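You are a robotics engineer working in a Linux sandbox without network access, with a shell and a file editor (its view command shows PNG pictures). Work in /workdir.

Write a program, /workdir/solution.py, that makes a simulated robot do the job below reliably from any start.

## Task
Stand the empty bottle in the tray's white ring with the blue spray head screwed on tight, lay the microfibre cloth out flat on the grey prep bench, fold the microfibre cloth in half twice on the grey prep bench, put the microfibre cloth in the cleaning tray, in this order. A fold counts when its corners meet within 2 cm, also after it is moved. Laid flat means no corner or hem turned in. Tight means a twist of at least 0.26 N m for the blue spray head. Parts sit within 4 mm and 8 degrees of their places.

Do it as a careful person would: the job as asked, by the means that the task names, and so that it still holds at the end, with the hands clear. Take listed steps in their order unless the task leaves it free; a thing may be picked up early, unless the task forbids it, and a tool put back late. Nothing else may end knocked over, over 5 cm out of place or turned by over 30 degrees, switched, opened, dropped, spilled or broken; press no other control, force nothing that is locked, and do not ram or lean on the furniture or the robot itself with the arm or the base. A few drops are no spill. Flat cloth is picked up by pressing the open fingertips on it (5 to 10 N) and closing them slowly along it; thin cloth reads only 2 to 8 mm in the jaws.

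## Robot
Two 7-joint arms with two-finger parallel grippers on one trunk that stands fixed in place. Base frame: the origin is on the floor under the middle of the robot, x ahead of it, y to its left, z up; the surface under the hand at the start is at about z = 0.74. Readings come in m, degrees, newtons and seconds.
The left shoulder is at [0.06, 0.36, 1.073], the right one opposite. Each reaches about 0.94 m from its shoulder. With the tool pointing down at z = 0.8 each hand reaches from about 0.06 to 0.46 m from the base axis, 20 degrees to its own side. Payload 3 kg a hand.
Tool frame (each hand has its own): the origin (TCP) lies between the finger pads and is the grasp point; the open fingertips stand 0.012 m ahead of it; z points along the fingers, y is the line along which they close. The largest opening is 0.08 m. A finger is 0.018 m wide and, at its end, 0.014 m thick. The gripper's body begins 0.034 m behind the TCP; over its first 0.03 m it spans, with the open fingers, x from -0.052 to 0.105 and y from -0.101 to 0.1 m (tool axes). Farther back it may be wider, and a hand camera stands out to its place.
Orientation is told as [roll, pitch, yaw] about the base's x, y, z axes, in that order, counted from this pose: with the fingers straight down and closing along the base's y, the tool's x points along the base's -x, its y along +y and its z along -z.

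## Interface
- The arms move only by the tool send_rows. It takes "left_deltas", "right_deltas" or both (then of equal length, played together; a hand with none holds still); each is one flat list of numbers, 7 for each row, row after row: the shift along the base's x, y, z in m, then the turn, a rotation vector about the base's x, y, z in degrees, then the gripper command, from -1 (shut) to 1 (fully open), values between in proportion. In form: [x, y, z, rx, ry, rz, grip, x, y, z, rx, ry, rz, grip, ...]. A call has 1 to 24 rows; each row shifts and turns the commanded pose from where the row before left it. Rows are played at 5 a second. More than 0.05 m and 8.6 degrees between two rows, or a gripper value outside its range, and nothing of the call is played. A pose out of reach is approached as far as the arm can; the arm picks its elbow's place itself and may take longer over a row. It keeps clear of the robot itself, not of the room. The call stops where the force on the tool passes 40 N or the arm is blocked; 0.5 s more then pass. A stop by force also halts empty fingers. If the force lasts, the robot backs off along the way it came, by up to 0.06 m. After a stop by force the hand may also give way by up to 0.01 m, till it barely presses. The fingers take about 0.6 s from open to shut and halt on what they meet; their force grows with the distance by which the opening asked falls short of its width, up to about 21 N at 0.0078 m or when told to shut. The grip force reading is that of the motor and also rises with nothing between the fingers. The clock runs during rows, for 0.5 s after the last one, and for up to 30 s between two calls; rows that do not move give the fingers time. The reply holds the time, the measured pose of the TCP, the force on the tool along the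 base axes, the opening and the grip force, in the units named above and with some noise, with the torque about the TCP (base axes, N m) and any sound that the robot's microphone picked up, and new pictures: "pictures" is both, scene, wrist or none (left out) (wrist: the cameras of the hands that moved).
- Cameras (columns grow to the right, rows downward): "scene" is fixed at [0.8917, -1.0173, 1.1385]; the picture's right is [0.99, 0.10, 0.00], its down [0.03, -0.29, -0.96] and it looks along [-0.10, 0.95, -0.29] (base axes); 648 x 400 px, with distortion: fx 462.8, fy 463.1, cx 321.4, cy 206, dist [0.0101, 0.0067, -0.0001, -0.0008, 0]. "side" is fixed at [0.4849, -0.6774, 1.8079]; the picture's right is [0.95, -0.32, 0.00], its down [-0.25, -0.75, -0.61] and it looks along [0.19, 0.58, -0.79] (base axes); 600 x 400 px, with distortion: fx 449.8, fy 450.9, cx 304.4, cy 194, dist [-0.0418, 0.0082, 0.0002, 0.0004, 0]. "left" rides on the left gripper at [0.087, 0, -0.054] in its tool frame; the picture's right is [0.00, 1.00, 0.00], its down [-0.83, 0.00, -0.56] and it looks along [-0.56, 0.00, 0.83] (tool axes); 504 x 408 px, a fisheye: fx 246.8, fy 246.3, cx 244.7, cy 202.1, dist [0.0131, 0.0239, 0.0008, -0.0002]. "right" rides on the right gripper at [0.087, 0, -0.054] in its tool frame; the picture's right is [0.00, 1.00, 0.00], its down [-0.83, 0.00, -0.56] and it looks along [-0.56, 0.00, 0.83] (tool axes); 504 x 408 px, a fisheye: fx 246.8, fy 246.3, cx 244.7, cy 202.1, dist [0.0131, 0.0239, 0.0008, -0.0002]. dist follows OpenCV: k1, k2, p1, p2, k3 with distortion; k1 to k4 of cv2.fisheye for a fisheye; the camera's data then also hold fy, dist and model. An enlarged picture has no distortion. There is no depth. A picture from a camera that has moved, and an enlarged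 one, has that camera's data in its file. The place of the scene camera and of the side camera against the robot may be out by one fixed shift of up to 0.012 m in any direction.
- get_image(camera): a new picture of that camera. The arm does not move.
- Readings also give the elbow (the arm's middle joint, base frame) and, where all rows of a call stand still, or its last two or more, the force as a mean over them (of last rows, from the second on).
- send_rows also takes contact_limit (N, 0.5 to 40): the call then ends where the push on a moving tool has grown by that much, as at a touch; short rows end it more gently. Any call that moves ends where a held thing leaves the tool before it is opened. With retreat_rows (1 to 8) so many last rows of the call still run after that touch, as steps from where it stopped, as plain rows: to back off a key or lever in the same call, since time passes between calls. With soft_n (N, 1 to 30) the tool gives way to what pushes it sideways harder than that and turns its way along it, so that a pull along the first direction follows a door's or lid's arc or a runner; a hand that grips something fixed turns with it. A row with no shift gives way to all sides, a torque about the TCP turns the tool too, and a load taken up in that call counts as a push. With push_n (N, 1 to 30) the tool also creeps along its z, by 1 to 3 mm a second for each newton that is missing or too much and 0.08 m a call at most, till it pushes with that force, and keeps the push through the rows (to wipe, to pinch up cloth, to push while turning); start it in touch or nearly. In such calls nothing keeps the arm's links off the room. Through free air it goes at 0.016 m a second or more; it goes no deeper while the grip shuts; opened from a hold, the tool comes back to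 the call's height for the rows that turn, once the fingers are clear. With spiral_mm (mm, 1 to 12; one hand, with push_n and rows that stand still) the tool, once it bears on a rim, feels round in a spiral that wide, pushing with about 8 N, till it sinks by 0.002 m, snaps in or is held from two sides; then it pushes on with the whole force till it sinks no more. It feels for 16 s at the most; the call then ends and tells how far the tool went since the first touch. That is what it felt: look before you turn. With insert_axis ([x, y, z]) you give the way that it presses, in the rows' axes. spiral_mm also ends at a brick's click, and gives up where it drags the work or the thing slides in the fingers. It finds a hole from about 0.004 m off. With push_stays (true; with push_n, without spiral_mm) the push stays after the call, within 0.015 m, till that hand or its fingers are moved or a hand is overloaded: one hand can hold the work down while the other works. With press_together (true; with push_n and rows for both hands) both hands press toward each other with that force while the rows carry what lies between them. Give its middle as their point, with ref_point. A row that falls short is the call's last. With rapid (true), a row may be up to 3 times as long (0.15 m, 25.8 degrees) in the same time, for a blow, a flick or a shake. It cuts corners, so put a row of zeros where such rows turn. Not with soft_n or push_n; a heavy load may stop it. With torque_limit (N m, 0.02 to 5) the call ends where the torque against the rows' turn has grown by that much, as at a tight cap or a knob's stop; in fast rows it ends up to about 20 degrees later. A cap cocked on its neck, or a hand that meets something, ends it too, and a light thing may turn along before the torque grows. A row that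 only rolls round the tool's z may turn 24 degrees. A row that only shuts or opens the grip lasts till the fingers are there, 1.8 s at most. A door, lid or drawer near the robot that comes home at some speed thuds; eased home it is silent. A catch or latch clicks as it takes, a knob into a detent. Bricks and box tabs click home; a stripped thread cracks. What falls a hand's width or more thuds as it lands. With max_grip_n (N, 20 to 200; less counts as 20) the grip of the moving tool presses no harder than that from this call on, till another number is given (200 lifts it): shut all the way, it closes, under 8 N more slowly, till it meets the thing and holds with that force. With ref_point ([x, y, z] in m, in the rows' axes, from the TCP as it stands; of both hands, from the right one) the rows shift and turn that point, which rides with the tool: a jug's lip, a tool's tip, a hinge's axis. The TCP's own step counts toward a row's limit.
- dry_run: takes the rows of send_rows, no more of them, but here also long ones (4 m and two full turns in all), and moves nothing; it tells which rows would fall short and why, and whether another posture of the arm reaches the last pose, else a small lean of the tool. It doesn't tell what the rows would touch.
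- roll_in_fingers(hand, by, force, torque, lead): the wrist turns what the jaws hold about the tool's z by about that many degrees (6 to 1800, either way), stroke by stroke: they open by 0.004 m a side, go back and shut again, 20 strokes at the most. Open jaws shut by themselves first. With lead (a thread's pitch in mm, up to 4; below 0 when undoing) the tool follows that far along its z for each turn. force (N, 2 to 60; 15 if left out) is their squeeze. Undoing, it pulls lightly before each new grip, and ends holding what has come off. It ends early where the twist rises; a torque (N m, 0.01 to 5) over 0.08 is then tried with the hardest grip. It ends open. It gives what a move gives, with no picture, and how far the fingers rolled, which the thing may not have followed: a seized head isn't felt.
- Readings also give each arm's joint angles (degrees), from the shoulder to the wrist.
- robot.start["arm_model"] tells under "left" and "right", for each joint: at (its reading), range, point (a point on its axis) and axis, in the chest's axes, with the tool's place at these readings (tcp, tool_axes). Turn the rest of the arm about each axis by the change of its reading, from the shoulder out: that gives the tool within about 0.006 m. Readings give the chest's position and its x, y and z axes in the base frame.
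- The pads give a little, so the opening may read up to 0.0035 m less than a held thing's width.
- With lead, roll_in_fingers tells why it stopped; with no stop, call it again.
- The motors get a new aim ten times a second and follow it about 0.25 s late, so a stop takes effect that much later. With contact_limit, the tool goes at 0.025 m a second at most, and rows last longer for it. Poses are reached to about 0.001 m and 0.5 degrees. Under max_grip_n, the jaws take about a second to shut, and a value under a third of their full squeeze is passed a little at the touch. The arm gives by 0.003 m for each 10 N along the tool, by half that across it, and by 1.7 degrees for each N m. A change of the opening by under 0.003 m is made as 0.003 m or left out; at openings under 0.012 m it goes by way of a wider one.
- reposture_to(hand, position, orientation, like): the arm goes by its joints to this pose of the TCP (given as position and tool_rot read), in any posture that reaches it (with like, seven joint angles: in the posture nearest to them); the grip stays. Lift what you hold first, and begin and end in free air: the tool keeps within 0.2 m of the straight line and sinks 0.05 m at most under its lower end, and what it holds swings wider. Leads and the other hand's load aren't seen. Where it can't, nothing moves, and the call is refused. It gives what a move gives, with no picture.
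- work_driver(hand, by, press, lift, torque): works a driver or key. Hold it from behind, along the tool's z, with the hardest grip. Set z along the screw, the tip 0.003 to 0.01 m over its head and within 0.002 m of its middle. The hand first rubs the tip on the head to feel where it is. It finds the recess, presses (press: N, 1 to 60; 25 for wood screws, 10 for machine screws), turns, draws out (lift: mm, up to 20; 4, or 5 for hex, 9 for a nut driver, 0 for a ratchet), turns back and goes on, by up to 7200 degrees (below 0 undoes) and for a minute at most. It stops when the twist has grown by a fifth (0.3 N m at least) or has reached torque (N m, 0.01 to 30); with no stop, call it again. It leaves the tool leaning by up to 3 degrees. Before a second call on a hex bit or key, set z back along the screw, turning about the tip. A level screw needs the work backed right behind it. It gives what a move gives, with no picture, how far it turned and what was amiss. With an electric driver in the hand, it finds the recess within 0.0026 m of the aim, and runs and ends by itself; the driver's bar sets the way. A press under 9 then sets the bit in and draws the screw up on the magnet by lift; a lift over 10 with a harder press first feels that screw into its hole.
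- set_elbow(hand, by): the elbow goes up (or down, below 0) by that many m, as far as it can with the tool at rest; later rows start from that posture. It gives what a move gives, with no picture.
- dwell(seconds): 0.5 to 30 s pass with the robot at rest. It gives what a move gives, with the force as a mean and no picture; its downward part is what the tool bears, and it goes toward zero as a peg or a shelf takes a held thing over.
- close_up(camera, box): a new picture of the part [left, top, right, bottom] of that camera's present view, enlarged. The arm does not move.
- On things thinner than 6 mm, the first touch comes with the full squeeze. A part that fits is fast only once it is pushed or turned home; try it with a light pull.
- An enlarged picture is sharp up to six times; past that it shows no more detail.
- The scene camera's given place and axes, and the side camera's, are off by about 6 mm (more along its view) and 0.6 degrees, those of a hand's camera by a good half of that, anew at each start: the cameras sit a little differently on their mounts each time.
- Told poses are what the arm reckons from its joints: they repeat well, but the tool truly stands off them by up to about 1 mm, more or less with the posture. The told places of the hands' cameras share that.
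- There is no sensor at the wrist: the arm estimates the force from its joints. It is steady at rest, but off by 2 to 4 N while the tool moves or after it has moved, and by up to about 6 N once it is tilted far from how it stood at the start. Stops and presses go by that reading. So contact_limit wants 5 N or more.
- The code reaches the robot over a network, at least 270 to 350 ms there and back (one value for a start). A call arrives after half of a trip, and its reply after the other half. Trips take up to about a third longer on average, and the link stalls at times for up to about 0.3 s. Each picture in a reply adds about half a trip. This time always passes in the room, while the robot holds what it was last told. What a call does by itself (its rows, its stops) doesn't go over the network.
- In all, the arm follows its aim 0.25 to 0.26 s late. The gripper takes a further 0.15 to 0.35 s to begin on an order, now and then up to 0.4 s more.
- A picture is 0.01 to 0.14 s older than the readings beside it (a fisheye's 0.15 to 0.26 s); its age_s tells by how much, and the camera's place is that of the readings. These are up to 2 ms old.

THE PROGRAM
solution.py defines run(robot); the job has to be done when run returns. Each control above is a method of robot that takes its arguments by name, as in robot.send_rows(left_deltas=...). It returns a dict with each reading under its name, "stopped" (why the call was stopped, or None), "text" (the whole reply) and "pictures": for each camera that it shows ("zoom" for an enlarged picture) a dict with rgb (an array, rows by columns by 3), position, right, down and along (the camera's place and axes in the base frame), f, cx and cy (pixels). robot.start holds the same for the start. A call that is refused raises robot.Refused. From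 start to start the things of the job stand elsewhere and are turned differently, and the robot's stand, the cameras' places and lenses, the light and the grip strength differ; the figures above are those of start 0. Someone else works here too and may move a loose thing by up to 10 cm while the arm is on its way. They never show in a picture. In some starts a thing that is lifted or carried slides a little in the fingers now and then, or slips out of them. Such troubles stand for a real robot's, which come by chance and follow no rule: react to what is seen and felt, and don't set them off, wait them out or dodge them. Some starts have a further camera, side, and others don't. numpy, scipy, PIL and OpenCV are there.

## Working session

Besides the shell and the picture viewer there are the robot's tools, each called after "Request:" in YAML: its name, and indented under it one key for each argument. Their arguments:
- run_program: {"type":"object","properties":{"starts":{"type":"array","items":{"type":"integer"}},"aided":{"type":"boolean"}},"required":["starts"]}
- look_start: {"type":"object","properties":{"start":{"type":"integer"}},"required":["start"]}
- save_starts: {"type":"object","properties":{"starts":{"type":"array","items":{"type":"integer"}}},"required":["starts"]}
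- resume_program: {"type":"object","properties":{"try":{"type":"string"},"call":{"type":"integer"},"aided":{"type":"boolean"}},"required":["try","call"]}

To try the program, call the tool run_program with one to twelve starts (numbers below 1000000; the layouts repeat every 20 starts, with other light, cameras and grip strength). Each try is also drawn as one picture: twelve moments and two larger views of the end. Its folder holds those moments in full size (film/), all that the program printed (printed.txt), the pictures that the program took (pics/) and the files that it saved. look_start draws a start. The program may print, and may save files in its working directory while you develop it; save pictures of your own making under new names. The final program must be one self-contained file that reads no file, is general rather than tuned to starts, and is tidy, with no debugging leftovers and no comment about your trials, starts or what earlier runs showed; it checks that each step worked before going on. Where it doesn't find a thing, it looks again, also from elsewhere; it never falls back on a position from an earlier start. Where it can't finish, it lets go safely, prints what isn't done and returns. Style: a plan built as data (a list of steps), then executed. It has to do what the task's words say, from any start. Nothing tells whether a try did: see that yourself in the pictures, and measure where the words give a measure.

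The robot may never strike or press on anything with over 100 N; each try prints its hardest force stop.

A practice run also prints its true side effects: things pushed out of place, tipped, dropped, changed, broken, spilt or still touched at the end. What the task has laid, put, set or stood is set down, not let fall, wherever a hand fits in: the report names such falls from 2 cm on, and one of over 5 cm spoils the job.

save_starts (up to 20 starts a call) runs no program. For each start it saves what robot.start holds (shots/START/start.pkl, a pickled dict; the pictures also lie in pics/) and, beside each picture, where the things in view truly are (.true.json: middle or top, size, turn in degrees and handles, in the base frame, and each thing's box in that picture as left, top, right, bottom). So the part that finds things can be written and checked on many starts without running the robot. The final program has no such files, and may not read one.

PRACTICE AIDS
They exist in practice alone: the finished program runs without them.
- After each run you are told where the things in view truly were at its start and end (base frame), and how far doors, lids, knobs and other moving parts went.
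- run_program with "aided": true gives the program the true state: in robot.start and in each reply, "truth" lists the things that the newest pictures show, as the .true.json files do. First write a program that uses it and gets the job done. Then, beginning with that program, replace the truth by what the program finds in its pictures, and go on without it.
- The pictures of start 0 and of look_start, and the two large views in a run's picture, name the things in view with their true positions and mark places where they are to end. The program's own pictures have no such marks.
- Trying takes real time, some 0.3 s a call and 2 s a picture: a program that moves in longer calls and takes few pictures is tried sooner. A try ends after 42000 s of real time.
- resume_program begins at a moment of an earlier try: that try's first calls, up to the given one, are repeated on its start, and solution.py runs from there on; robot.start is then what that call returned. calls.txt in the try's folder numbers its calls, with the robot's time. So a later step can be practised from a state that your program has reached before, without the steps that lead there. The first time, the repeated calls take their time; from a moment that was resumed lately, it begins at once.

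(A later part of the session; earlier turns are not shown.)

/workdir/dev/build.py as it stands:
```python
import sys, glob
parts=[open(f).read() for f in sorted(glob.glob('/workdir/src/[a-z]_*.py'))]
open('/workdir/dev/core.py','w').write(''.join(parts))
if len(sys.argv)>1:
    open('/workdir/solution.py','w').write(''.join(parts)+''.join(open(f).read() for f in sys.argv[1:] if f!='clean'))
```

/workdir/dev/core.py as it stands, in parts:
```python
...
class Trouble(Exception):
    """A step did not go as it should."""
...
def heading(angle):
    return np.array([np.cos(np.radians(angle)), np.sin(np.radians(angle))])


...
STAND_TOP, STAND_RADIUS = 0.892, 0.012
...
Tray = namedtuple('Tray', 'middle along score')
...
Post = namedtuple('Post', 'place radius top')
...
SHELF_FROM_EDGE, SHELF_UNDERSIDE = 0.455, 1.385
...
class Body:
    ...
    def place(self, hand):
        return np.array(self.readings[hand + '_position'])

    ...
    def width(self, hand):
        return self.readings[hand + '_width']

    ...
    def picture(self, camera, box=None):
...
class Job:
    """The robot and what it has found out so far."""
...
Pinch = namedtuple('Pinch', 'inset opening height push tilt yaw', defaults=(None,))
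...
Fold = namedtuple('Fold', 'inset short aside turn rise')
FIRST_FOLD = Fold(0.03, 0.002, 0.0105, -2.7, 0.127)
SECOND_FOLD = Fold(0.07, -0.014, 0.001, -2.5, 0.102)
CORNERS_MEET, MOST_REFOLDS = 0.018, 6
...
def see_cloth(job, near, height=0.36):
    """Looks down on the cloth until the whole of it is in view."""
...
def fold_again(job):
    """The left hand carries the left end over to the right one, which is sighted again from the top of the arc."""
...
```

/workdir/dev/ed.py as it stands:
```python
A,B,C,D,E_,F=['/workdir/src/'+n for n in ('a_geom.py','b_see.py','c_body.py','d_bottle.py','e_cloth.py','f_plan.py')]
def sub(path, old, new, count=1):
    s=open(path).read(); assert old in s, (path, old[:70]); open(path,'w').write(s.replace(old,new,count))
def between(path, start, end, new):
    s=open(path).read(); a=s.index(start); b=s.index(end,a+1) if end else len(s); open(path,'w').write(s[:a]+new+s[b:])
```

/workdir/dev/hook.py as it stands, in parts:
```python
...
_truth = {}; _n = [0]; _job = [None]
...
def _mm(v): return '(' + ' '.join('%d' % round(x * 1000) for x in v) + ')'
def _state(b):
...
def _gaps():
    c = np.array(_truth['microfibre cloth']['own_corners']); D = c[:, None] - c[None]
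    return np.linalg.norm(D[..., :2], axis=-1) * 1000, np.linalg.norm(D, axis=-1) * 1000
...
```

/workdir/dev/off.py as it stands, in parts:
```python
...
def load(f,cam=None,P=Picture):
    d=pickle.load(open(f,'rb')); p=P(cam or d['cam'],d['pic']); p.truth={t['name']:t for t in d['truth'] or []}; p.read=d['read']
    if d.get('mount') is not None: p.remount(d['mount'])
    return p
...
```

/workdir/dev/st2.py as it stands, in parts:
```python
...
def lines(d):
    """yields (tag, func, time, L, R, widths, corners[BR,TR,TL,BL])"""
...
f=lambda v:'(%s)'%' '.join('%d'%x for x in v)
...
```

```bash
cd /workdir; cat > /tmp/p2.py <<'EOF'
import sys; sys.path.insert(0,'/workdir/dev')
from st2 import *
for run in sys.argv[1:]:
  for d in sorted(glob.glob('/workdir/runs/%s_start*'%run)):
    seq=[x for x in lines(d)]
    for i,(tag,fn,t,L,R,w,c) in enumerate(seq):
        if tag=='f1' and fn=='close_on_cloth' and float(w[0])>30 and i+2<len(seq) and seq[i+1][1]=='close_on_cloth':
            n=seq[i+1]; k=seq[i+2]
            ok=k[1]=='lift_left_end' and k[6][3][2]>60
            print(d[-3:],t,'L',f(L),'BL-L',f(c[3]-L*[1,1,0]),'TL-BL',f(c[2]-c[3]),'| shut',f(n[3]-L),'w',n[5][0],'dBL',f(n[6][3]-c[3]),'dTL',f(n[6][2]-c[2]),'| w',k[5][0],'zTL',k[6][2][2],'zBL',k[6][3][2],'OK' if ok else 'MISS')
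EOF
python /tmp/p2.py 033 034
```

```text
156 393 L (630 309 761) BL-L (71 13 7) TL-BL (0 -11 7) | shut (1 0 -4) w 7.3 dBL (-3 2 2) dTL (1 5 1) | w 4.0 zTL 112 zBL 104 OK
157 338 L (615 218 760) BL-L (67 16 2) TL-BL (-1 -9 13) | shut (0 1 -3) w 7.0 dBL (-2 2 2) dTL (-2 5 3) | w 3.8 zTL 111 zBL 108 OK
159 356 L (620 387 760) BL-L (69 14 3) TL-BL (-1 -12 4) | shut (1 -2 -4) w 2.7 dBL (-1 2 0) dTL (-7 10 6) | w 2.7 zTL 119 zBL 4 MISS
159 385 L (620 386 759) BL-L (70 18 3) TL-BL (-5 -3 4) | shut (1 0 -3) w 2.7 dBL (-3 -1 -1) dTL (-3 -1 6) | w 2.5 zTL 116 zBL 4 MISS
159 411 L (621 379 759) BL-L (69 24 2) TL-BL (-5 -3 5) | shut (0 -1 -1) w 4.9 dBL (-6 -7 5) dTL (-11 -13 26) | w 2.5 zTL 112 zBL 3 MISS
159 608 L (626 391 762) BL-L (62 10 8) TL-BL (9 -7 10) | shut (1 -3 -2) w 3.8 dBL (-1 2 3) dTL (2 4 -1) | w 3.2 zTL 104 zBL 113 OK
160 399 L (622 273 761) BL-L (62 16 7) TL-BL (12 -14 12) | shut (1 -1 -4) w 7.5 dBL (-1 1 0) dTL (1 3 -1) | w 3.6 zTL 91 zBL 98 OK
161 473 L (635 298 760) BL-L (60 7 9) TL-BL (10 -11 10) | shut (1 -1 -4) w 3.1 dBL (-1 4 -2) dTL (0 7 5) | w 2.7 zTL 111 zBL 8 MISS
161 501 L (635 297 759) BL-L (60 14 7) TL-BL (11 -6 12) | shut (1 0 -3) w 8.6 dBL (-4 -3 -1) dTL (-3 -4 5) | w 3.9 zTL 108 zBL 103 OK
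162 424 L (643 342 760) BL-L (59 11 14) TL-BL (12 -11 1) | shut (1 -1 -2) w 6.7 dBL (-2 2 2) dTL (-1 4 2) | w 3.2 zTL 105 zBL 107 OK
163 368 L (620 337 761) BL-L (71 12 8) TL-BL (3 -7 8) | shut (0 -2 -5) w 2.5 dBL (-2 5 0) dTL (-3 7 1) | w 2.4 zTL 108 zBL 9 MISS
163 394 L (619 337 759) BL-L (71 18 9) TL-BL (2 -5 7) | shut (1 -1 -3) w 2.6 dBL (-3 0 0) dTL (-2 0 3) | w 2.5 zTL 110 zBL 9 MISS
163 419 L (619 330 760) BL-L (70 24 9) TL-BL (3 -3 7) | shut (1 1 -3) w 7.3 dBL (-4 -5 1) dTL (-3 -6 -3) | w 3.7 zTL 101 zBL 103 OK
163 692 L (620 322 759) BL-L (66 9 8) TL-BL (7 -5 12) | shut (1 -2 -3) w 6.2 dBL (-14 15 6) dTL (-11 18 6) | w 3.6 zTL 108 zBL 116 OK
164 421 L (626 282 758) BL-L (69 8 11) TL-BL (5 -12 8) | shut (1 -2 -2) w 4.9 dBL (-21 13 6) dTL (-18 16 13) | w 4.2 zTL 112 zBL 123 OK
165 358 L (621 303 759) BL-L (64 14 5) TL-BL (10 -13 13) | shut (1 -1 -4) w 6.1 dBL (-13 8 3) dTL (-4 13 1) | w 3.6 zTL 112 zBL 100 OK
166 498 L (618 289 758) BL-L (68 14 3) TL-BL (6 -16 6) | shut (1 0 0) w 6.9 dBL (-6 8 -1) dTL (-3 14 -1) | w 4.0 zTL 112 zBL 105 OK
167 410 L (615 387 759) BL-L (70 19 2) TL-BL (-1 -10 6) | shut (1 -1 -3) w 2.7 dBL (-17 10 4) dTL (-13 14 13) | w 2.3 zTL 121 zBL 2 MISS
167 436 L (613 392 758) BL-L (70 24 2) TL-BL (-5 -3 4) | shut (1 -1 -3) w 9.0 dBL (-8 10 0) dTL (-4 9 15) | w 9.0 zTL 119 zBL 108 OK
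168 347 L (634 284 761) BL-L (56 12 6) TL-BL (17 -17 11) | shut (1 0 -3) w 7.0 dBL (-2 0 0) dTL (0 3 -1) | w 3.5 zTL 101 zBL 106 OK
168 873 L (618 282 759) BL-L (68 9 2) TL-BL (1 -9 8) | shut (1 -2 -3) w 2.3 dBL (1 3 1) dTL (-2 10 1) | w 2.3 zTL 121 zBL 5 MISS
169 574 L (620 232 761) BL-L (69 7 4) TL-BL (4 -9 12) | shut (1 -1 -5) w 2.9 dBL (-3 6 1) dTL (0 7 2) | w 2.8 zTL 105 zBL 5 MISS
169 596 L (621 229 759) BL-L (69 15 4) TL-BL (4 -5 12) | shut (2 0 -2) w 7.2 dBL (-4 0 1) dTL (-1 -1 0) | w 4.1 zTL 107 zBL 107 OK
170 572 L (628 235 762) BL-L (70 11 14) TL-BL (-1 -8 5) | shut (0 -1 -5) w 2.5 dBL (-2 2 1) dTL (-2 4 6) | w 2.5 zTL 113 zBL 15 MISS
170 600 L (630 233 759) BL-L (68 16 14) TL-BL (-1 -4 6) | shut (0 -1 -2) w 2.2 dBL (-4 -2 2) dTL (-4 -2 5) | w 2.2 zTL 114 zBL 15 MISS
170 622 L (631 228 759) BL-L (68 20 14) TL-BL (-3 -3 5) | shut (0 -2 -2) w 2.2 dBL (-4 -5 2) dTL (-4 -5 5) | w 2.2 zTL 114 zBL 15 MISS
171 376 L (676 234 761) BL-L (61 2 2) TL-BL (11 -15 12) | shut (0 -2 -4) w 2.4 dBL (-3 3 1) dTL (1 10 1) | w 2.4 zTL 110 zBL 3 MISS
171 416 L (677 234 759) BL-L (61 8 2) TL-BL (12 -10 11) | shut (0 0 -2) w 2.7 dBL (-6 -4 11) dTL (-3 -1 5) | w 2.2 zTL 118 zBL 2 MISS
171 438 L (675 230 759) BL-L (67 11 2) TL-BL (8 -8 11) | shut (1 -1 -3) w 3.2 dBL (-10 -2 12) dTL (-4 -2 11) | w 3.2 zTL 120 zBL 104 OK
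171 770 L (652 266 762) BL-L (55 14 2) TL-BL (15 -10 14) | shut (0 -1 -4) w 6.3 dBL (-5 4 0) dTL (0 7 0) | w 3.1 zTL 124 zBL 120 OK
172 654 L (430 612 1077) BL-L (276 -266 7) TL-BL (14 -13 4) | shut (0 0 0) w 79.9 dBL (-7 -13 -1) dTL (-8 -14 -1) | w 79.9 zTL 159 zBL 157 MISS
172 684 L (431 612 1078) BL-L (-111 -674 5) TL-BL (20 -2 7) | shut (0 0 0) w 79.9 dBL (9 -13 9) dTL (-4 3 7) | w 79.9 zTL 451 zBL 448 MISS
172 724 L (430 612 1078) BL-L (-51 -970 6) TL-BL (15 -17 0) | shut (0 0 0) w 79.9 dBL (4 20 0) dTL (5 20 0) | w 79.9 zTL 144 zBL 185 MISS
172 758 L (431 612 1079) BL-L (-76 -719 2) TL-BL (-41 38 0) | shut (0 0 0) w 79.9 dBL (12 2 0) dTL (19 -7 0) | w 79.9 zTL 241 zBL 49 MISS
172 789 L (342 46 758) BL-L (-4 12 7) TL-BL (-165 -292 -17) | shut (1 -1 -4) w 2.6 dBL (4 -13 9) dTL (0 4 3) | w 2.4 zTL 67 zBL 259 MISS
172 857 L (383 304 755) BL-L (319 22 11) TL-BL (-331 -10 -6) | shut (1 -1 0) w 3.6 dBL (-14 8 0) dTL (12 -1 -1) | w 3.4 zTL 248 zBL 9 MISS
173 404 L (623 238 760) BL-L (67 9 4) TL-BL (6 -11 14) | shut (0 -1 -3) w 7.0 dBL (-4 4 0) dTL (0 6 -1) | w 4.0 zTL 120 zBL 117 OK
174 522 L (628 283 761) BL-L (65 14 9) TL-BL (5 -10 13) | shut (0 -2 -4) w 2.5 dBL (-1 5 -1) dTL (-1 4 5) | w 2.5 zTL 114 zBL 10 MISS
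174 550 L (628 283 759) BL-L (67 19 8) TL-BL (5 -8 13) | shut (1 -2 -2) w 2.2 dBL (-1 0 -1) dTL (-3 -3 6) | w 2.2 zTL 116 zBL 10 MISS
174 572 L (628 277 759) BL-L (67 25 8) TL-BL (4 -7 13) | shut (0 -2 -3) w 2.5 dBL (-2 -4 1) dTL (-4 -7 6) | w 2.5 zTL 116 zBL 10 MISS
175 424 L (643 254 760) BL-L (65 1 2) TL-BL (11 -14 13) | shut (1 -1 -4) w 2.4 dBL (0 4 0) dTL (-2 10 3) | w 2.4 zTL 126 zBL 2 MISS
175 455 L (645 254 760) BL-L (68 6 2) TL-BL (6 -7 14) | shut (0 -2 -4) w 2.4 dBL (-3 0 0) dTL (-1 0 1) | w 2.4 zTL 124 zBL 2 MISS
175 476 L (643 248 759) BL-L (70 12 2) TL-BL (6 -7 15) | shut (1 -1 -3) w 2.6 dBL (-5 -2 0) dTL (-2 -2 1) | w 2.4 zTL 127 zBL 2 MISS
175 794 L (634 252 760) BL-L (55 10 6) TL-BL (17 -15 7) | shut (0 -3 -3) w 4.1 dBL (-5 0 12) dTL (-1 7 6) | w 4.1 zTL 114 zBL 117 OK
176 463 L (625 321 760) BL-L (70 10 10) TL-BL (-1 -14 12) | shut (1 -1 -3) w 36.7 dBL (0 0 0) dTL (0 0 0) | w 3.4 zTL 25 zBL 12 MISS
176 465 L (626 320 757) BL-L (69 11 10) TL-BL (-1 -14 12) | shut (2 0 6) w 3.4 dBL (-2 0 2) dTL (0 0 3) | w 2.7 zTL 98 zBL 97 OK
176 828 L (628 322 760) BL-L (60 16 10) TL-BL (11 -14 14) | shut (2 -2 -2) w 3.8 dBL (-8 0 6) dTL (3 4 2) | w 3.2 zTL 121 zBL 121 OK
177 360 L (628 233 760) BL-L (63 11 3) TL-BL (12 -15 6) | shut (0 -2 -3) w 3.1 dBL (-4 2 -1) dTL (-7 8 1) | w 2.7 zTL 111 zBL 4 MISS
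177 389 L (622 231 758) BL-L (69 18 2) TL-BL (5 -7 9) | shut (1 0 -3) w 3.2 dBL (-4 2 1) dTL (-1 3 -1) | w 2.4 zTL 117 zBL 4 MISS
177 410 L (621 227 759) BL-L (71 25 2) TL-BL (4 -6 8) | shut (2 0 -3) w 6.0 dBL (-4 -4 2) dTL (-2 0 3) | w 2.7 zTL 117 zBL 4 MISS
178 333 L (429 562 1080) BL-L (259 -285 9) TL-BL (5 -18 3) | shut (0 0 0) w 79.6 dBL (-17 18 0) dTL (-18 18 -1) | w 79.6 zTL 303 zBL 288 MISS
178 364 L (430 561 1081) BL-L (26 -818 2) TL-BL (-59 -32 2) | shut (0 0 0) w 79.6 dBL (0 14 0) dTL (-1 13 1) | w 79.6 zTL 48 zBL 244 MISS
178 388 L (364 -7 759) BL-L (19 -251 2) TL-BL (-28 263 13) | shut (0 -1 -5) w 2.3 dBL (0 1 0) dTL (3 -14 1) | w 2.3 zTL 260 zBL 71 MISS
178 485 L (616 281 761) BL-L (73 9 5) TL-BL (0 -15 14) | shut (2 -1 -4) w 7.4 dBL (-3 1 -2) dTL (1 3 0) | w 3.9 zTL 97 zBL 99 OK
179 333 L (430 662 1079) BL-L (248 -285 2) TL-BL (-166 -18 7) | shut (0 0 1) w 79.8 dBL (-19 15 0) dTL (-16 -2 18) | w 79.8 zTL 398 zBL 216 MISS
179 379 L (427 78 758) BL-L (-8 -134 2) TL-BL (11 -207 3) | shut (0 -1 -3) w 2.5 dBL (0 -1 0) dTL (0 0 0) | w 2.5 zTL 216 zBL 96 MISS
179 418 L (430 662 1080) BL-L (122 -445 22) TL-BL (-203 -206 -16) | shut (0 0 0) w 79.8 dBL (-4 -9 0) dTL (9 12 15) | w 79.8 zTL 58 zBL 22 MISS
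179 435 L (522 178 761) BL-L (16 2 22) TL-BL (-186 -164 36) | shut (-1 -2 -5) w 2.4 dBL (-14 3 5) dTL (0 0 0) | w 2.4 zTL 263 zBL 269 MISS
179 465 L (430 661 1078) BL-L (274 -241 17) TL-BL (8 -278 -15) | shut (0 0 0) w 80.0 dBL (-13 17 -4) dTL (-11 -21 0) | w 80.0 zTL 229 zBL 41 MISS
179 490 L (408 139 757) BL-L (-1 14 14) TL-BL (-39 -251 -12) | shut (0 0 -2) w 2.2 dBL (0 -14 2) dTL (4 7 0) | w 2.2 zTL 62 zBL 260 MISS
179 520 L (430 661 1079) BL-L (16 -238 12) TL-BL (112 -306 -10) | shut (0 0 0) w 79.6 dBL (-1 -15 -1) dTL (-8 -12 0) | w 79.6 zTL 2 zBL 11 MISS
179 600 L (430 662 1078) BL-L (14 -275 12) TL-BL (82 -317 -10) | shut (0 0 0) w 79.6 dBL (-13 11 -9) dTL (4 22 0) | w 79.6 zTL 141 zBL 445 MISS
179 646 L (430 662 1077) BL-L (1 -915 5) TL-BL (-141 298 27) | shut (0 0 0) w 79.6 dBL (-3 19 1) dTL (-6 18 -1) | w 79.6 zTL 398 zBL 102 MISS
179 688 L (408 82 756) BL-L (-90 -2 2) TL-BL (111 -309 0) | shut (0 -1 1) w 2.5 dBL (2 2 0) dTL (1 5 0) | w 2.2 zTL 190 zBL 71 MISS
179 735 L (430 662 1081) BL-L (136 -381 6) TL-BL (-183 -281 -4) | shut (0 0 0) w 79.6 dBL (-6 21 0) dTL (7 12 0) | w 79.6 zTL 40 zBL 244 MISS
179 759 L (432 141 760) BL-L (-36 -270 2) TL-BL (41 282 2) | shut (0 0 -5) w 0.0 dBL (0 1 0) dTL (-4 -10 -3) | w 0.0 zTL 4 zBL 2 MISS
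179 773 L (431 135 758) BL-L (-35 -264 2) TL-BL (41 282 2) | shut (0 -1 -4) w 4.0 dBL (2 2 0) dTL (-5 -19 0) | w 3.6 zTL 249 zBL 70 MISS
179 824 L (430 662 1079) BL-L (62 -539 2) TL-BL (-54 293 6) | shut (0 0 0) w 80.0 dBL (-3 -3 0) dTL (3 -4 0) | w 80.0 zTL 110 zBL 211 MISS
179 882 L (430 662 1078) BL-L (-133 -717 28) TL-BL (240 97 -18) | shut (0 0 0) w 80.0 dBL (-9 2 -9) dTL (0 -2 3) | w 80.0 zTL 231 zBL 50 MISS
```

```bash
cd /workdir; ls runs/034_start177 | head -5; for a in 177:350 175:413 171:367 174:514 170:562 169:564; do s=${a%:*}; t=${a#*:}; echo == $s; awk -v t=$t '{ for(i=1;i<=NF;i++) if ($i+0>t-3 && $i+0<t+3 && i>1 && i<5) {print substr($0,1,100); break} }' runs/034_start$s/calls.txt; done; head -3 runs/034_start177/calls.txt | cut -c1-200; ls dev
```

```text
001_search.jpg
001_search.pkl
002_search.jpg
002_search.pkl
003_search.jpg
== 177
166 347.2 s get_image
167 347.8 s close_up
168 350.8 s send_rows
169 351.1 s get_image
170 351.7 s close_up
== 175
199 410.2 s get_image
200 410.8 s close_up
201 413.8 s send_rows
202 414.1 s get_image
203 414.7 s close_up
== 171
177 364.2 s get_image
178 364.8 s close_up
179 367.8 s send_rows
180 368.1 s get_image
181 368.7 s close_up
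== 174
227 511.3 s close_up
228 514.3 s send_rows
229 514.6 s get_image
230 515.2 s close_up
== 170
239 559.2 s close_up
240 562.1 s send_rows
241 562.5 s get_image
242 563.2 s close_up
== 169
239 561.1 s close_up
240 564.0 s send_rows
241 564.4 s get_image
242 564.9 s close_up
1 2.3 s send_rows
2 2.7 s get_image
3 3.3 s get_image
__pycache__
base.py
build.py
cg.py
core.py
counter
ed.py
fake.py
fast.py
hook.py
kin.py
lg.py
mock.py
mont.py
moved.py
off.py
opt.py
q
r_fold.py
rep.py
resume.py
rig2.py
st2.py
stage.py
v.py
v2.py
x1.py
x2.py
x3.py
zs.py
```

```bash
cd /workdir; cat dev/resume.py; echo ----; cat dev/r_fold.py; ls runs | tail -15
```

```text
# ================= resumed experiments
import glob as _glob, time as _time
def _take_variant():
    for f in sorted(_glob.glob('/workdir/dev/q/*.py')):
        try: os.rename(f, f + '.taken'); return os.path.basename(f), open(f + '.taken').read()
        except OSError: pass
    return 'none', ''
def _restore(robot, folder):
    job = Job(robot); b = job.body
    for f in sorted(_glob.glob(folder + '/0[0-4]*.pkl')):
        d = pickle.load(open(f, 'rb'))
        if d['mount'] is not None: b.mounts[d['cam']].error = d['mount']
        T = {t['name']: t for t in d['truth']}
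    b.cameras = ['scene', 'left', 'right']
    job.stand = np.array(T['steel stand']['centre'][:2]); b.posts['stand'] = Post(job.stand, STAND_RADIUS, STAND_TOP)
    job.tray = Tray(np.array(T['cleaning tray']['centre'][:2]), heading(0)); job.edge = job.tray.middle[0] - 0.205
    job.ring = job.tray.middle + [0.108, 0.04]; b.posts['bottle'] = Post(job.ring, 0.04, 0.945)
    return job
def _rel(job, tag):
    _state(job.body); c = np.array(_truth['microfibre cloth']['own_corners']); c[:, 2] -= .74
    h, d = _gaps(); o = c[np.argmin(c[:, 1] + 3 * c[:, 2])] * [1, 1, 0]
    print(tag, 't%d' % job.body.readings['time'], ' '.join(_mm(x - o) for x in c), 'top%d' % (_truth['microfibre cloth']['top_z'] * 1000 - 740), 'xy %d 3d %d' % (h.max(), d.max()) if h.max() < 100 else '')
def _side(job, where):
    p = job.body.picture('scene'); job.body.picture('scene', p.box_round(p.pixels(np.array([at(where + d, BENCH) for d in ([.09, .05], [-.09, -.05])]))))
def _pat(job, hand, spots, yaw, z, opening=0.012, clear=0.035):
    b = job.body
    b.travel(**{hand: To(at(spots[0], 0.81), pointing_down(yaw), opening)})
    path = []
    for s in spots: path += [To(at(s, z + clear)), To(at(s, z), rows=2), wait(2), To(at(s, z + clear))]
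    b.move(**{hand: path}, step=0.04)
def _corners(job):
    _state(job.body); return np.array(_truth['microfibre cloth']['own_corners'])[:, :2]
----
def run(robot):
    name, code = _take_variant(); t0 = _time.time()
    job = _restore(robot, '/workdir/runs/026_start4')
    job.cloth = cloth_in(job.body.picture('left'), np.array([0.53, 0.16]), 0.32)
    exec(code, globals())
    print(name)
    experiment(job)
    print('real %.0f' % (_time.time() - t0))
033_start165
033_start166
033_start167
034_start168
034_start169
034_start170
034_start171
034_start172
034_start173
034_start174
034_start175
034_start176
034_start177
034_start178
034_start179
```

```bash
cd /workdir; rm -f dev/q/*; cat > dev/res2.py <<'EOF'

# ================= resumed experiments
import glob as _glob, time as _time
def _take_variant():
    lines = open('/workdir/dev/q/queue.txt').read().split('\n')
    open('/workdir/dev/q/queue.txt', 'w').write('\n'.join(lines[1:])); return lines[0]
def _restore(robot, folder):
    job = Job(robot); b = job.body
    for f in sorted(_glob.glob(folder + '/0[0-4]*.pkl')):
        d = pickle.load(open(f, 'rb'))
        if d['mount'] is not None: b.mounts[d['cam']].error = d['mount']
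        T = {t['name']: t for t in d['truth']}
    _truth.update(T); b.cameras = ['scene', 'left', 'right']
    job.stand = np.array(T['steel stand']['centre'][:2]); b.posts['stand'] = Post(job.stand, STAND_RADIUS, STAND_TOP)
    job.tray = Tray(np.array(T['cleaning tray']['centre'][:2]), heading(0), 1); job.edge = job.tray.middle[0] - 0.205; b.shelf = job.edge + SHELF_FROM_EDGE
    job.ring = job.tray.middle + [0.108, 0.04]; b.posts['bottle'] = Post(job.ring, 0.04, 0.945)
    return job
_order = [None]
def _c(job):
    _state(job.body); c = np.array(_truth['microfibre cloth']['own_corners']) - [0, 0, .74]
    if _order[0] is None:
        k = np.argsort(c[:, 1]); r, l = k[:2], k[2:]; _order[0] = [r[np.argmax(c[r, 1])], r[np.argmin(c[r, 1])], l[np.argmin(c[l, 1])], l[np.argmax(c[l, 1])]]
    return c[_order[0]]
def _rel(job, tag):
    c = _c(job); h, d = _gaps(); R = np.array([[*job.cloth.away, 0], [*job.cloth.across, 0], [0, 0, 1]]); c = c @ R.T
    print(tag, ' '.join(_mm([*(c[a] - c[0])[:2], c[a][2]]) for a in (1, 2, 3)), 'xy %d 3d %d' % (h.max(), d.max()), 'd%.0f b%.0f' % (job.cloth.depth * 1000, job.cloth.breadth * 1000))
_close = close_on_cloth
def close_on_cloth(job, holds, pinch):
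    a = _c(job); _close(job, holds, pinch); b = _c(job)
    print('w%.1f z%.1f' % (job.body.width('left') * 1000, job.body.place('left')[2] * 1000), 'moved BR', _mm((b - a)[0][:2]), 'TL', _mm((b - a)[2]), 'BL', _mm((b - a)[3]))
def _fold2(job):
    global MOST_REFOLDS, lift_left_end
    MOST_REFOLDS = 0; lift = lift_left_end
    def lift_left_end(job, hold, pinch):
        if _n[0] > 50: raise Trouble('MISS')
        r = lift(job, hold, pinch); _n[0] += 50
        if not r: raise Trouble('MISS')
        return r
    try: fold_again(job)
    finally: lift_left_end = lift
    _rel(job, 'f2')
def run(robot):
    code = _take_variant(); t0 = _time.time()
    job = _restore(robot, '/workdir/runs/034_start%d' % _S)
    job.body.picture('left'); see_cloth(job, _c(job)[:, :2].mean(0) - [0.083, 0], 0.3)
    print(code); globals()['job'] = job
    try: exec(code, globals())
    except Trouble as e: print(e)
    print('real %.0f' % (_time.time() - t0))
EOF
cat > /tmp/q.py <<'EOF'
import sys
V=eval(sys.argv[1])
open('/workdir/dev/q/queue.txt','w').write(''.join('EDGE_PINCH=Pinch(%g,%g,0.757,%g,%g,-180); _fold2(job)\n'%(v[0]/1000,v[1]/1000,v[2],v[3]) for v in V))
EOF
python - <<'EOF'
import sys; sys.path.insert(0,'/workdir/dev')
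from ed import *
sub(E_,"SECOND_FOLD = Fold(0.07, -0.014, 0.001, -2.5, 0.102)","SECOND_FOLD = Fold(0.07, -0.002, 0.0, -2.5, 0.102)")
EOF
python /tmp/q.py '[(12,46,8,10),(12,46,8,7),(20,52,8,7),(26,62,8,5),(12,36,10,7),(12,46,14,5),(34,50,10,0)]'; python dev/build.py dev/hook.py dev/res2.py
```

```text
(no output)
```

Request:
resume_program:
  try: "034_start177"
  call: 170
  aided: true

```text
start 177: the program ran to its end; ended at 375 s after 12 calls; force stops 0; side effects: none; picture: runs/035_start177/film.png
truly, at the start (base frame, m): empty spray bottle middle [0.569, -0.005, 0.822], turned -88.0 degrees; blue spray head middle [0.542, -0.154, 0.844], turned -108.0 degrees; microfibre cloth middle [0.379, -0.243, 0.761], its own corners [[0.336, -0.137, 0.747], [0.357, -0.28, 0.742], [0.337, -0.229, 0.804], [0.458, -0.143, 0.742]], 30% lying open; grey prep bench top [0.615, 0.1, 0.74], turned -90.0 degrees; kit tray top [0.393, 0.41, 0.744], turned -90.0 degrees; new spray trigger middle [0.548, -0.136, 0.902], turned to -0.0 degrees (shut 0.0, open 22.0); steel stand middle [0.54, -0.16, 0.816], turned -108.0 degrees; cleaning tray middle [0.425, 0.41, 0.753], turned -90.0 degrees
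truly, at the end (base frame, m): empty spray bottle middle [0.532, 0.45, 0.826], turned -70.0 degrees; blue spray head middle [0.538, 0.45, 0.86], turned 180.0 degrees; microfibre cloth middle [0.616, 0.117, 0.745], its own corners [[0.699, -0.007, 0.746], [0.691, -0.014, 0.746], [0.698, 0.24, 0.75], [0.691, 0.248, 0.742]], 51% lying open; grey prep bench top [0.615, 0.1, 0.74], turned -90.0 degrees; kit tray top [0.393, 0.41, 0.744], turned -90.0 degrees; new spray trigger middle [0.557, 0.45, 0.918], turned to -0.0 degrees (shut 0.0, open 22.0); cleaning tray middle [0.425, 0.41, 0.753], turned -90.0 degrees; steel stand middle [0.54, -0.16, 0.816], turned -108.0 degrees
truly, parts that move: new spray trigger turns from 0 (shut) to 22 (open) degrees: -0 at the start, -0 to -0 on the way, -0 at the end
EDGE_PINCH=Pinch(0.012,0.046,0.757,8,10,-180); _fold2(job)
w3.1 z758.4 moved BR (1 3) TL (-7 5 2) BL (-5 0 -1)
MISS
real 99
```

Request:
resume_program:
  try: "034_start177"
  call: 170
  aided: true

```text
start 177: the program ran to its end; ended at 384 s after 18 calls; force stops 0; side effects: none; picture: runs/036_start177/film.png
truly, at the start (base frame, m): empty spray bottle middle [0.569, -0.005, 0.822], turned -88.0 degrees; blue spray head middle [0.542, -0.154, 0.844], turned -108.0 degrees; microfibre cloth middle [0.379, -0.243, 0.761], its own corners [[0.336, -0.137, 0.747], [0.357, -0.28, 0.742], [0.337, -0.229, 0.804], [0.458, -0.143, 0.742]], 30% lying open; grey prep bench top [0.615, 0.1, 0.74], turned -90.0 degrees; kit tray top [0.393, 0.41, 0.744], turned -90.0 degrees; new spray trigger middle [0.548, -0.136, 0.902], turned to -0.0 degrees (shut 0.0, open 22.0); steel stand middle [0.54, -0.16, 0.816], turned -108.0 degrees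; cleaning tray middle [0.425, 0.41, 0.753], turned -90.0 degrees
truly, at the end (base frame, m): empty spray bottle middle [0.532, 0.45, 0.826], turned -70.0 degrees; blue spray head middle [0.538, 0.45, 0.86], turned 180.0 degrees; microfibre cloth middle [0.617, 0.051, 0.749], its own corners [[0.703, -0.003, 0.742], [0.693, -0.013, 0.743], [0.696, -0.013, 0.756], [0.683, -0.009, 0.759]], 27% lying open; grey prep bench top [0.615, 0.1, 0.74], turned -90.0 degrees; kit tray top [0.393, 0.41, 0.744], turned -90.0 degrees; steel stand middle [0.54, -0.16, 0.816], turned -108.0 degrees
truly, parts that move: new spray trigger turns from 0 (shut) to 22 (open) degrees: -0 at the start, -0 to -0 on the way, -0 at the end
EDGE_PINCH=Pinch(0.012,0.046,0.757,8,7,-180); _fold2(job)
w3.7 z755.9 moved BR (3 13) TL (-8 18 1) BL (-13 11 3)
f2 (-10 -10 3) (-7 -10 16) (-20 -6 19) xy 20 3d 26 d170 b138
real 125
```

Request:
resume_program:
  try: "034_start177"
  call: 170
  aided: true

```text
start 177: the program ran to its end; ended at 386 s after 18 calls; force stops 0; side effects: none; picture: runs/037_start177/film.png
truly, at the start (base frame, m): empty spray bottle middle [0.569, -0.005, 0.822], turned -88.0 degrees; blue spray head middle [0.542, -0.154, 0.844], turned -108.0 degrees; microfibre cloth middle [0.379, -0.243, 0.761], its own corners [[0.336, -0.137, 0.747], [0.357, -0.28, 0.742], [0.337, -0.229, 0.804], [0.458, -0.143, 0.742]], 30% lying open; grey prep bench top [0.615, 0.1, 0.74], turned -90.0 degrees; kit tray top [0.393, 0.41, 0.744], turned -90.0 degrees; new spray trigger middle [0.548, -0.136, 0.902], turned to -0.0 degrees (shut 0.0, open 22.0); steel stand middle [0.54, -0.16, 0.816], turned -108.0 degrees; cleaning tray middle [0.425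, 0.41, 0.753], turned -90.0 degrees
truly, at the end (base frame, m): empty spray bottle middle [0.532, 0.45, 0.826], turned -70.0 degrees; blue spray head middle [0.538, 0.45, 0.86], turned 180.0 degrees; microfibre cloth middle [0.618, 0.05, 0.75], its own corners [[0.702, 0.0, 0.742], [0.693, -0.01, 0.742], [0.7, -0.018, 0.755], [0.694, -0.01, 0.761]], 28% lying open; grey prep bench top [0.615, 0.1, 0.74], turned -90.0 degrees; kit tray top [0.393, 0.41, 0.744], turned -90.0 degrees; steel stand middle [0.54, -0.16, 0.816], turned -108.0 degrees
truly, parts that move: new spray trigger turns from 0 (shut) to 22 (open) degrees: -0 at the start, -0 to -0 on the way, -0 at the end
EDGE_PINCH=Pinch(0.02,0.052,0.757,8,7,-180); _fold2(job)
w8.7 z755.1 moved BR (3 14) TL (-11 15 21) BL (-13 10 0)
f2 (-9 -10 2) (-2 -18 15) (-8 -10 21) xy 18 3d 22 d175 b141
real 187
```

Request:
resume_program:
  try: "034_start177"
  call: 170
  aided: true

```text
start 177: the program ran to its end; ended at 384 s after 18 calls; force stops 0; side effects: none; picture: runs/038_start177/film.png
truly, at the start (base frame, m): empty spray bottle middle [0.569, -0.005, 0.822], turned -88.0 degrees; blue spray head middle [0.542, -0.154, 0.844], turned -108.0 degrees; microfibre cloth middle [0.379, -0.243, 0.761], its own corners [[0.336, -0.137, 0.747], [0.357, -0.28, 0.742], [0.337, -0.229, 0.804], [0.458, -0.143, 0.742]], 30% lying open; grey prep bench top [0.615, 0.1, 0.74], turned -90.0 degrees; kit tray top [0.393, 0.41, 0.744], turned -90.0 degrees; new spray trigger middle [0.548, -0.136, 0.902], turned to -0.0 degrees (shut 0.0, open 22.0); steel stand middle [0.54, -0.16, 0.816], turned -108.0 degrees; cleaning tray middle [0.425, 0.41, 0.753], turned -90.0 degrees
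truly, at the end (base frame, m): empty spray bottle middle [0.532, 0.45, 0.826], turned -70.0 degrees; blue spray head middle [0.538, 0.45, 0.86], turned 180.0 degrees; microfibre cloth middle [0.615, 0.057, 0.751], its own corners [[0.703, 0.011, 0.742], [0.695, 0.002, 0.742], [0.689, -0.018, 0.751], [0.678, -0.016, 0.755]], 28% lying open; grey prep bench top [0.615, 0.1, 0.74], turned -90.0 degrees; kit tray top [0.393, 0.41, 0.744], turned -90.0 degrees; steel stand middle [0.54, -0.16, 0.816], turned -108.0 degrees
truly, parts that move: new spray trigger turns from 0 (shut) to 22 (open) degrees: -0 at the start, -0 to -0 on the way, -0 at the end
EDGE_PINCH=Pinch(0.026,0.062,0.757,8,5,-180); _fold2(job)
w6.6 z755.7 moved BR (5 24) TL (-13 24 14) BL (-30 9 -1)
f2 (-8 -9 2) (-13 -29 11) (-24 -28 15) xy 36 3d 39 d179 b143
real 170
```

Request:
resume_program:
  try: "034_start177"
  call: 170
  aided: true

```text
start 177: the program ran to its end; ended at 385 s after 18 calls; force stops 0; side effects: none; picture: runs/039_start177/film.png
truly, at the start (base frame, m): empty spray bottle middle [0.569, -0.005, 0.822], turned -88.0 degrees; blue spray head middle [0.542, -0.154, 0.844], turned -108.0 degrees; microfibre cloth middle [0.379, -0.243, 0.761], its own corners [[0.336, -0.137, 0.747], [0.357, -0.28, 0.742], [0.337, -0.229, 0.804], [0.458, -0.143, 0.742]], 30% lying open; grey prep bench top [0.615, 0.1, 0.74], turned -90.0 degrees; kit tray top [0.393, 0.41, 0.744], turned -90.0 degrees; new spray trigger middle [0.548, -0.136, 0.902], turned to -0.0 degrees (shut 0.0, open 22.0); steel stand middle [0.54, -0.16, 0.816], turned -108.0 degrees; cleaning tray middle [0.425, 0.41, 0.753], turned -90.0 degrees
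truly, at the end (base frame, m): empty spray bottle middle [0.532, 0.45, 0.826], turned -70.0 degrees; blue spray head middle [0.538, 0.45, 0.86], turned 180.0 degrees; microfibre cloth middle [0.619, 0.046, 0.75], its own corners [[0.702, -0.01, 0.742], [0.693, -0.02, 0.742], [0.699, -0.021, 0.755], [0.691, -0.008, 0.76]], 28% lying open; grey prep bench top [0.615, 0.1, 0.74], turned -90.0 degrees; kit tray top [0.393, 0.41, 0.744], turned -90.0 degrees; steel stand middle [0.54, -0.16, 0.816], turned -108.0 degrees
truly, parts that move: new spray trigger turns from 0 (shut) to 22 (open) degrees: -0 at the start, -0 to -0 on the way, -0 at the end
EDGE_PINCH=Pinch(0.012,0.036,0.757,10,7,-180); _fold2(job)
w8.2 z756.6 moved BR (1 7) TL (0 8 0) BL (-4 5 1)
f2 (-9 -10 2) (-3 -11 15) (-11 2 20) xy 15 3d 21 d171 b141
real 178
```

Request:
resume_program:
  try: "034_start177"
  call: 170
  aided: true

```text
start 177: the program ran to its end; ended at 384 s after 18 calls; force stops 0; side effects: none; picture: runs/040_start177/film.png
truly, at the start (base frame, m): empty spray bottle middle [0.569, -0.005, 0.822], turned -88.0 degrees; blue spray head middle [0.542, -0.154, 0.844], turned -108.0 degrees; microfibre cloth middle [0.379, -0.243, 0.761], its own corners [[0.336, -0.137, 0.747], [0.357, -0.28, 0.742], [0.337, -0.229, 0.804], [0.458, -0.143, 0.742]], 30% lying open; grey prep bench top [0.615, 0.1, 0.74], turned -90.0 degrees; kit tray top [0.393, 0.41, 0.744], turned -90.0 degrees; new spray trigger middle [0.548, -0.136, 0.902], turned to -0.0 degrees (shut 0.0, open 22.0); steel stand middle [0.54, -0.16, 0.816], turned -108.0 degrees; cleaning tray middle [0.425, 0.41, 0.753], turned -90.0 degrees
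truly, at the end (base frame, m): empty spray bottle middle [0.532, 0.45, 0.826], turned -70.0 degrees; blue spray head middle [0.538, 0.45, 0.86], turned 180.0 degrees; microfibre cloth middle [0.615, 0.06, 0.749], its own corners [[0.699, 0.004, 0.742], [0.69, -0.007, 0.743], [0.686, -0.004, 0.762], [0.688, 0.01, 0.763]], 27% lying open; grey prep bench top [0.615, 0.1, 0.74], turned -90.0 degrees; kit tray top [0.393, 0.41, 0.744], turned -90.0 degrees; steel stand middle [0.54, -0.16, 0.816], turned -108.0 degrees
truly, parts that move: new spray trigger turns from 0 (shut) to 22 (open) degrees: -0 at the start, -0 to -0 on the way, -0 at the end
EDGE_PINCH=Pinch(0.012,0.046,0.757,14,5,-180); _fold2(job)
w6.1 z755.4 moved BR (0 19) TL (-6 21 4) BL (-12 16 -1)
f2 (-9 -11 3) (-13 -8 22) (-11 6 23) xy 17 3d 26 d170 b141
real 146
```

Request:
resume_program:
  try: "034_start177"
  call: 170
  aided: true

```text
start 177: the program ran to its end; ended at 388 s after 18 calls; force stops 0; side effects: none; picture: runs/041_start177/film.png
truly, at the start (base frame, m): empty spray bottle middle [0.569, -0.005, 0.822], turned -88.0 degrees; blue spray head middle [0.542, -0.154, 0.844], turned -108.0 degrees; microfibre cloth middle [0.379, -0.243, 0.761], its own corners [[0.336, -0.137, 0.747], [0.357, -0.28, 0.742], [0.337, -0.229, 0.804], [0.458, -0.143, 0.742]], 30% lying open; grey prep bench top [0.615, 0.1, 0.74], turned -90.0 degrees; kit tray top [0.393, 0.41, 0.744], turned -90.0 degrees; new spray trigger middle [0.548, -0.136, 0.902], turned to -0.0 degrees (shut 0.0, open 22.0); steel stand middle [0.54, -0.16, 0.816], turned -108.0 degrees; cleaning tray middle [0.425, 0.41, 0.753], turned -90.0 degrees
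truly, at the end (base frame, m): empty spray bottle middle [0.532, 0.45, 0.826], turned -70.0 degrees; blue spray head middle [0.538, 0.45, 0.86], turned 180.0 degrees; microfibre cloth middle [0.615, 0.052, 0.75], its own corners [[0.702, 0.008, 0.742], [0.693, -0.002, 0.742], [0.693, -0.022, 0.747], [0.683, -0.015, 0.753]], 28% lying open; grey prep bench top [0.615, 0.1, 0.74], turned -90.0 degrees; kit tray top [0.393, 0.41, 0.744], turned -90.0 degrees; steel stand middle [0.54, -0.16, 0.816], turned -108.0 degrees
truly, parts that move: new spray trigger turns from 0 (shut) to 22 (open) degrees: -0 at the start, -0 to -0 on the way, -0 at the end
EDGE_PINCH=Pinch(0.034,0.05,0.757,10,0,-180); _fold2(job)
w7.0 z756.4 moved BR (2 20) TL (-17 20 0) BL (-21 7 -1)
f2 (-9 -10 2) (-9 -30 7) (-19 -23 13) xy 31 3d 31 d175 b142
real 190
```

```bash
cd /workdir; cat dev/q/queue.txt; python /tmp/q.py '[(12,36,10,7),(10,30,12,5),(12,36,10,7),(10,30,12,5)]'; ls -ld --time-style=full-iso runs/03[5-9]* runs/04* | cut -c30-
```

```text
 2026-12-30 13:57:50.031592858 +0000 runs/035_start177
 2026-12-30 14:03:28.851577642 +0000 runs/036_start177
 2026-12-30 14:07:30.079566809 +0000 runs/037_start177
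 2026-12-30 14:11:14.443556733 +0000 runs/038_start177
 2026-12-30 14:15:12.591546038 +0000 runs/039_start177
 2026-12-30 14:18:35.423536929 +0000 runs/040_start177
 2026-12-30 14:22:38.683526005 +0000 runs/041_start177
```

Request:
resume_program:
  try: "034_start175"
  call: 203
  aided: true

```text
start 175: the program ran to its end; ended at 451 s after 18 calls; force stops 0; side effects: none; picture: runs/042_start175/film.png
truly, at the start (base frame, m): empty spray bottle middle [0.637, -0.012, 0.822], turned -104.0 degrees; blue spray head middle [0.589, -0.13, 0.844], turned -95.0 degrees; microfibre cloth middle [0.429, -0.243, 0.761], its own corners [[0.386, -0.137, 0.747], [0.407, -0.28, 0.742], [0.387, -0.229, 0.804], [0.508, -0.143, 0.742]], 30% lying open; grey prep bench top [0.665, 0.1, 0.74], turned -90.0 degrees; kit tray top [0.443, 0.41, 0.744], turned -90.0 degrees; new spray trigger middle [0.591, -0.111, 0.902], turned to -0.0 degrees (shut 0.0, open 22.0); steel stand middle [0.588, -0.136, 0.816], turned -95.0 degrees; cleaning tray middle [0.475, 0.41, 0.753], turned -90.0 degrees
truly, at the end (base frame, m): empty spray bottle middle [0.581, 0.448, 0.826], turned -39.0 degrees; blue spray head middle [0.587, 0.448, 0.86], turned -180.0 degrees; microfibre cloth middle [0.616, 0.077, 0.749], its own corners [[0.694, 0.012, 0.742], [0.679, 0.001, 0.745], [0.694, 0.006, 0.754], [0.68, 0.02, 0.762]], 27% lying open; grey prep bench top [0.665, 0.1, 0.74], turned -90.0 degrees; kit tray top [0.442, 0.409, 0.744], turned -90.0 degrees; steel stand middle [0.588, -0.136, 0.816], turned -95.0 degrees
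truly, parts that move: new spray trigger turns from 0 (shut) to 22 (open) degrees: -0 at the start, -0 to -0 on the way, -0 at the end
EDGE_PINCH=Pinch(0.012,0.036,0.757,10,7,-180); _fold2(job)
w8.6 z756.2 moved BR (2 9) TL (1 15 -4) BL (-8 13 0)
f2 (-14 -12 5) (1 -6 14) (-15 7 22) xy 19 3d 25 d172 b139
real 184
```

Request:
resume_program:
  try: "034_start175"
  call: 203
  aided: true

```text
start 175: the program ran to its end; ended at 447 s after 18 calls; force stops 0; side effects: none; picture: runs/043_start175/film.png
truly, at the start (base frame, m): empty spray bottle middle [0.637, -0.012, 0.822], turned -104.0 degrees; blue spray head middle [0.589, -0.13, 0.844], turned -95.0 degrees; microfibre cloth middle [0.429, -0.243, 0.761], its own corners [[0.386, -0.137, 0.747], [0.407, -0.28, 0.742], [0.387, -0.229, 0.804], [0.508, -0.143, 0.742]], 30% lying open; grey prep bench top [0.665, 0.1, 0.74], turned -90.0 degrees; kit tray top [0.443, 0.41, 0.744], turned -90.0 degrees; new spray trigger middle [0.591, -0.111, 0.902], turned to -0.0 degrees (shut 0.0, open 22.0); steel stand middle [0.588, -0.136, 0.816], turned -95.0 degrees; cleaning tray middle [0.475, 0.41, 0.753], turned -90.0 degrees
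truly, at the end (base frame, m): empty spray bottle middle [0.581, 0.448, 0.826], turned -39.0 degrees; blue spray head middle [0.587, 0.448, 0.86], turned -180.0 degrees; microfibre cloth middle [0.614, 0.071, 0.751], its own corners [[0.691, 0.01, 0.742], [0.677, -0.002, 0.744], [0.69, -0.001, 0.75], [0.679, 0.009, 0.765]], 27% lying open; grey prep bench top [0.665, 0.1, 0.74], turned -90.0 degrees; kit tray top [0.442, 0.409, 0.744], turned -90.0 degrees; steel stand middle [0.588, -0.136, 0.816], turned -95.0 degrees
truly, parts that move: new spray trigger turns from 0 (shut) to 22 (open) degrees: -0 at the start, -0 to -0 on the way, -0 at the end
EDGE_PINCH=Pinch(0.01,0.03,0.757,12,5,-180); _fold2(job)
w7.9 z757.6 moved BR (0 6) TL (2 9 1) BL (0 8 0)
f2 (-13 -13 4) (0 -11 10) (-12 -2 25) xy 18 3d 25 d175 b140
real 112
```

Request:
resume_program:
  try: "034_start170"
  call: 242
  aided: true

```text
start 170: the program ran to its end; ended at 588 s after 13 calls; force stops 0; side effects: none; picture: runs/044_start170/film.png
truly, at the start (base frame, m): empty spray bottle middle [0.639, -0.02, 0.822], turned -97.0 degrees; blue spray head middle [0.578, -0.148, 0.844], turned -74.0 degrees; microfibre cloth middle [0.429, -0.243, 0.761], its own corners [[0.386, -0.137, 0.747], [0.407, -0.28, 0.742], [0.387, -0.229, 0.804], [0.508, -0.143, 0.742]], 30% lying open; grey prep bench top [0.665, 0.1, 0.74], turned -90.0 degrees; kit tray top [0.443, 0.41, 0.744], turned -90.0 degrees; new spray trigger middle [0.573, -0.129, 0.902], turned to -0.0 degrees (shut 0.0, open 22.0); steel stand middle [0.58, -0.153, 0.816], turned -74.0 degrees
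truly, at the end (base frame, m): empty spray bottle middle [0.582, 0.451, 0.826], turned 9.0 degrees; blue spray head middle [0.588, 0.451, 0.86], turned -180.0 degrees; microfibre cloth middle [0.622, 0.113, 0.745], its own corners [[0.702, 0.242, 0.754], [0.698, 0.236, 0.759], [0.695, -0.018, 0.755], [0.702, -0.009, 0.742]], 51% lying open; grey prep bench top [0.665, 0.1, 0.74], turned -90.0 degrees; kit tray top [0.443, 0.41, 0.744], turned -90.0 degrees; new spray trigger middle [0.607, 0.451, 0.918], turned to -0.0 degrees (shut 0.0, open 22.0); cleaning tray middle [0.475, 0.41, 0.753], turned -90.0 degrees; steel stand middle [0.58, -0.153, 0.816], turned -74.0 degrees
truly, parts that move: new spray trigger turns from 0 (shut) to 22 (open) degrees: -0 at the start, -0 to -0 on the way, -0 at the end
EDGE_PINCH=Pinch(0.012,0.036,0.757,10,7,-180); _fold2(job)
w2.2 z756.7 moved BR (1 8) TL (-2 8 6) BL (-5 8 2)
MISS
real 181
```

Request:
resume_program:
  try: "034_start170"
  call: 242
  aided: true

```text
start 170: the program ran to its end; ended at 597 s after 19 calls; force stops 0; side effects: none; picture: runs/045_start170/film.png
truly, at the start (base frame, m): empty spray bottle middle [0.639, -0.02, 0.822], turned -97.0 degrees; blue spray head middle [0.578, -0.148, 0.844], turned -74.0 degrees; microfibre cloth middle [0.429, -0.243, 0.761], its own corners [[0.386, -0.137, 0.747], [0.407, -0.28, 0.742], [0.387, -0.229, 0.804], [0.508, -0.143, 0.742]], 30% lying open; grey prep bench top [0.665, 0.1, 0.74], turned -90.0 degrees; kit tray top [0.443, 0.41, 0.744], turned -90.0 degrees; new spray trigger middle [0.573, -0.129, 0.902], turned to -0.0 degrees (shut 0.0, open 22.0); steel stand middle [0.58, -0.153, 0.816], turned -74.0 degrees
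truly, at the end (base frame, m): empty spray bottle middle [0.582, 0.451, 0.826], turned 9.0 degrees; blue spray head middle [0.588, 0.451, 0.86], turned -180.0 degrees; microfibre cloth middle [0.623, 0.052, 0.749], its own corners [[0.697, -0.003, 0.755], [0.702, -0.013, 0.749], [0.698, -0.014, 0.747], [0.703, -0.005, 0.742]], 26% lying open; grey prep bench top [0.665, 0.1, 0.74], turned -90.0 degrees; kit tray top [0.443, 0.41, 0.744], turned -90.0 degrees; steel stand middle [0.58, -0.153, 0.816], turned -74.0 degrees
truly, parts that move: new spray trigger turns from 0 (shut) to 22 (open) degrees: -0 at the start, -0 to -0 on the way, -0 at the end
EDGE_PINCH=Pinch(0.01,0.03,0.757,12,5,-180); _fold2(job)
w7.9 z757.6 moved BR (1 6) TL (0 6 3) BL (-4 6 0)
f2 (-5 -9 7) (-1 -8 9) (-6 2 15) xy 11 3d 14 d171 b137
real 170
```

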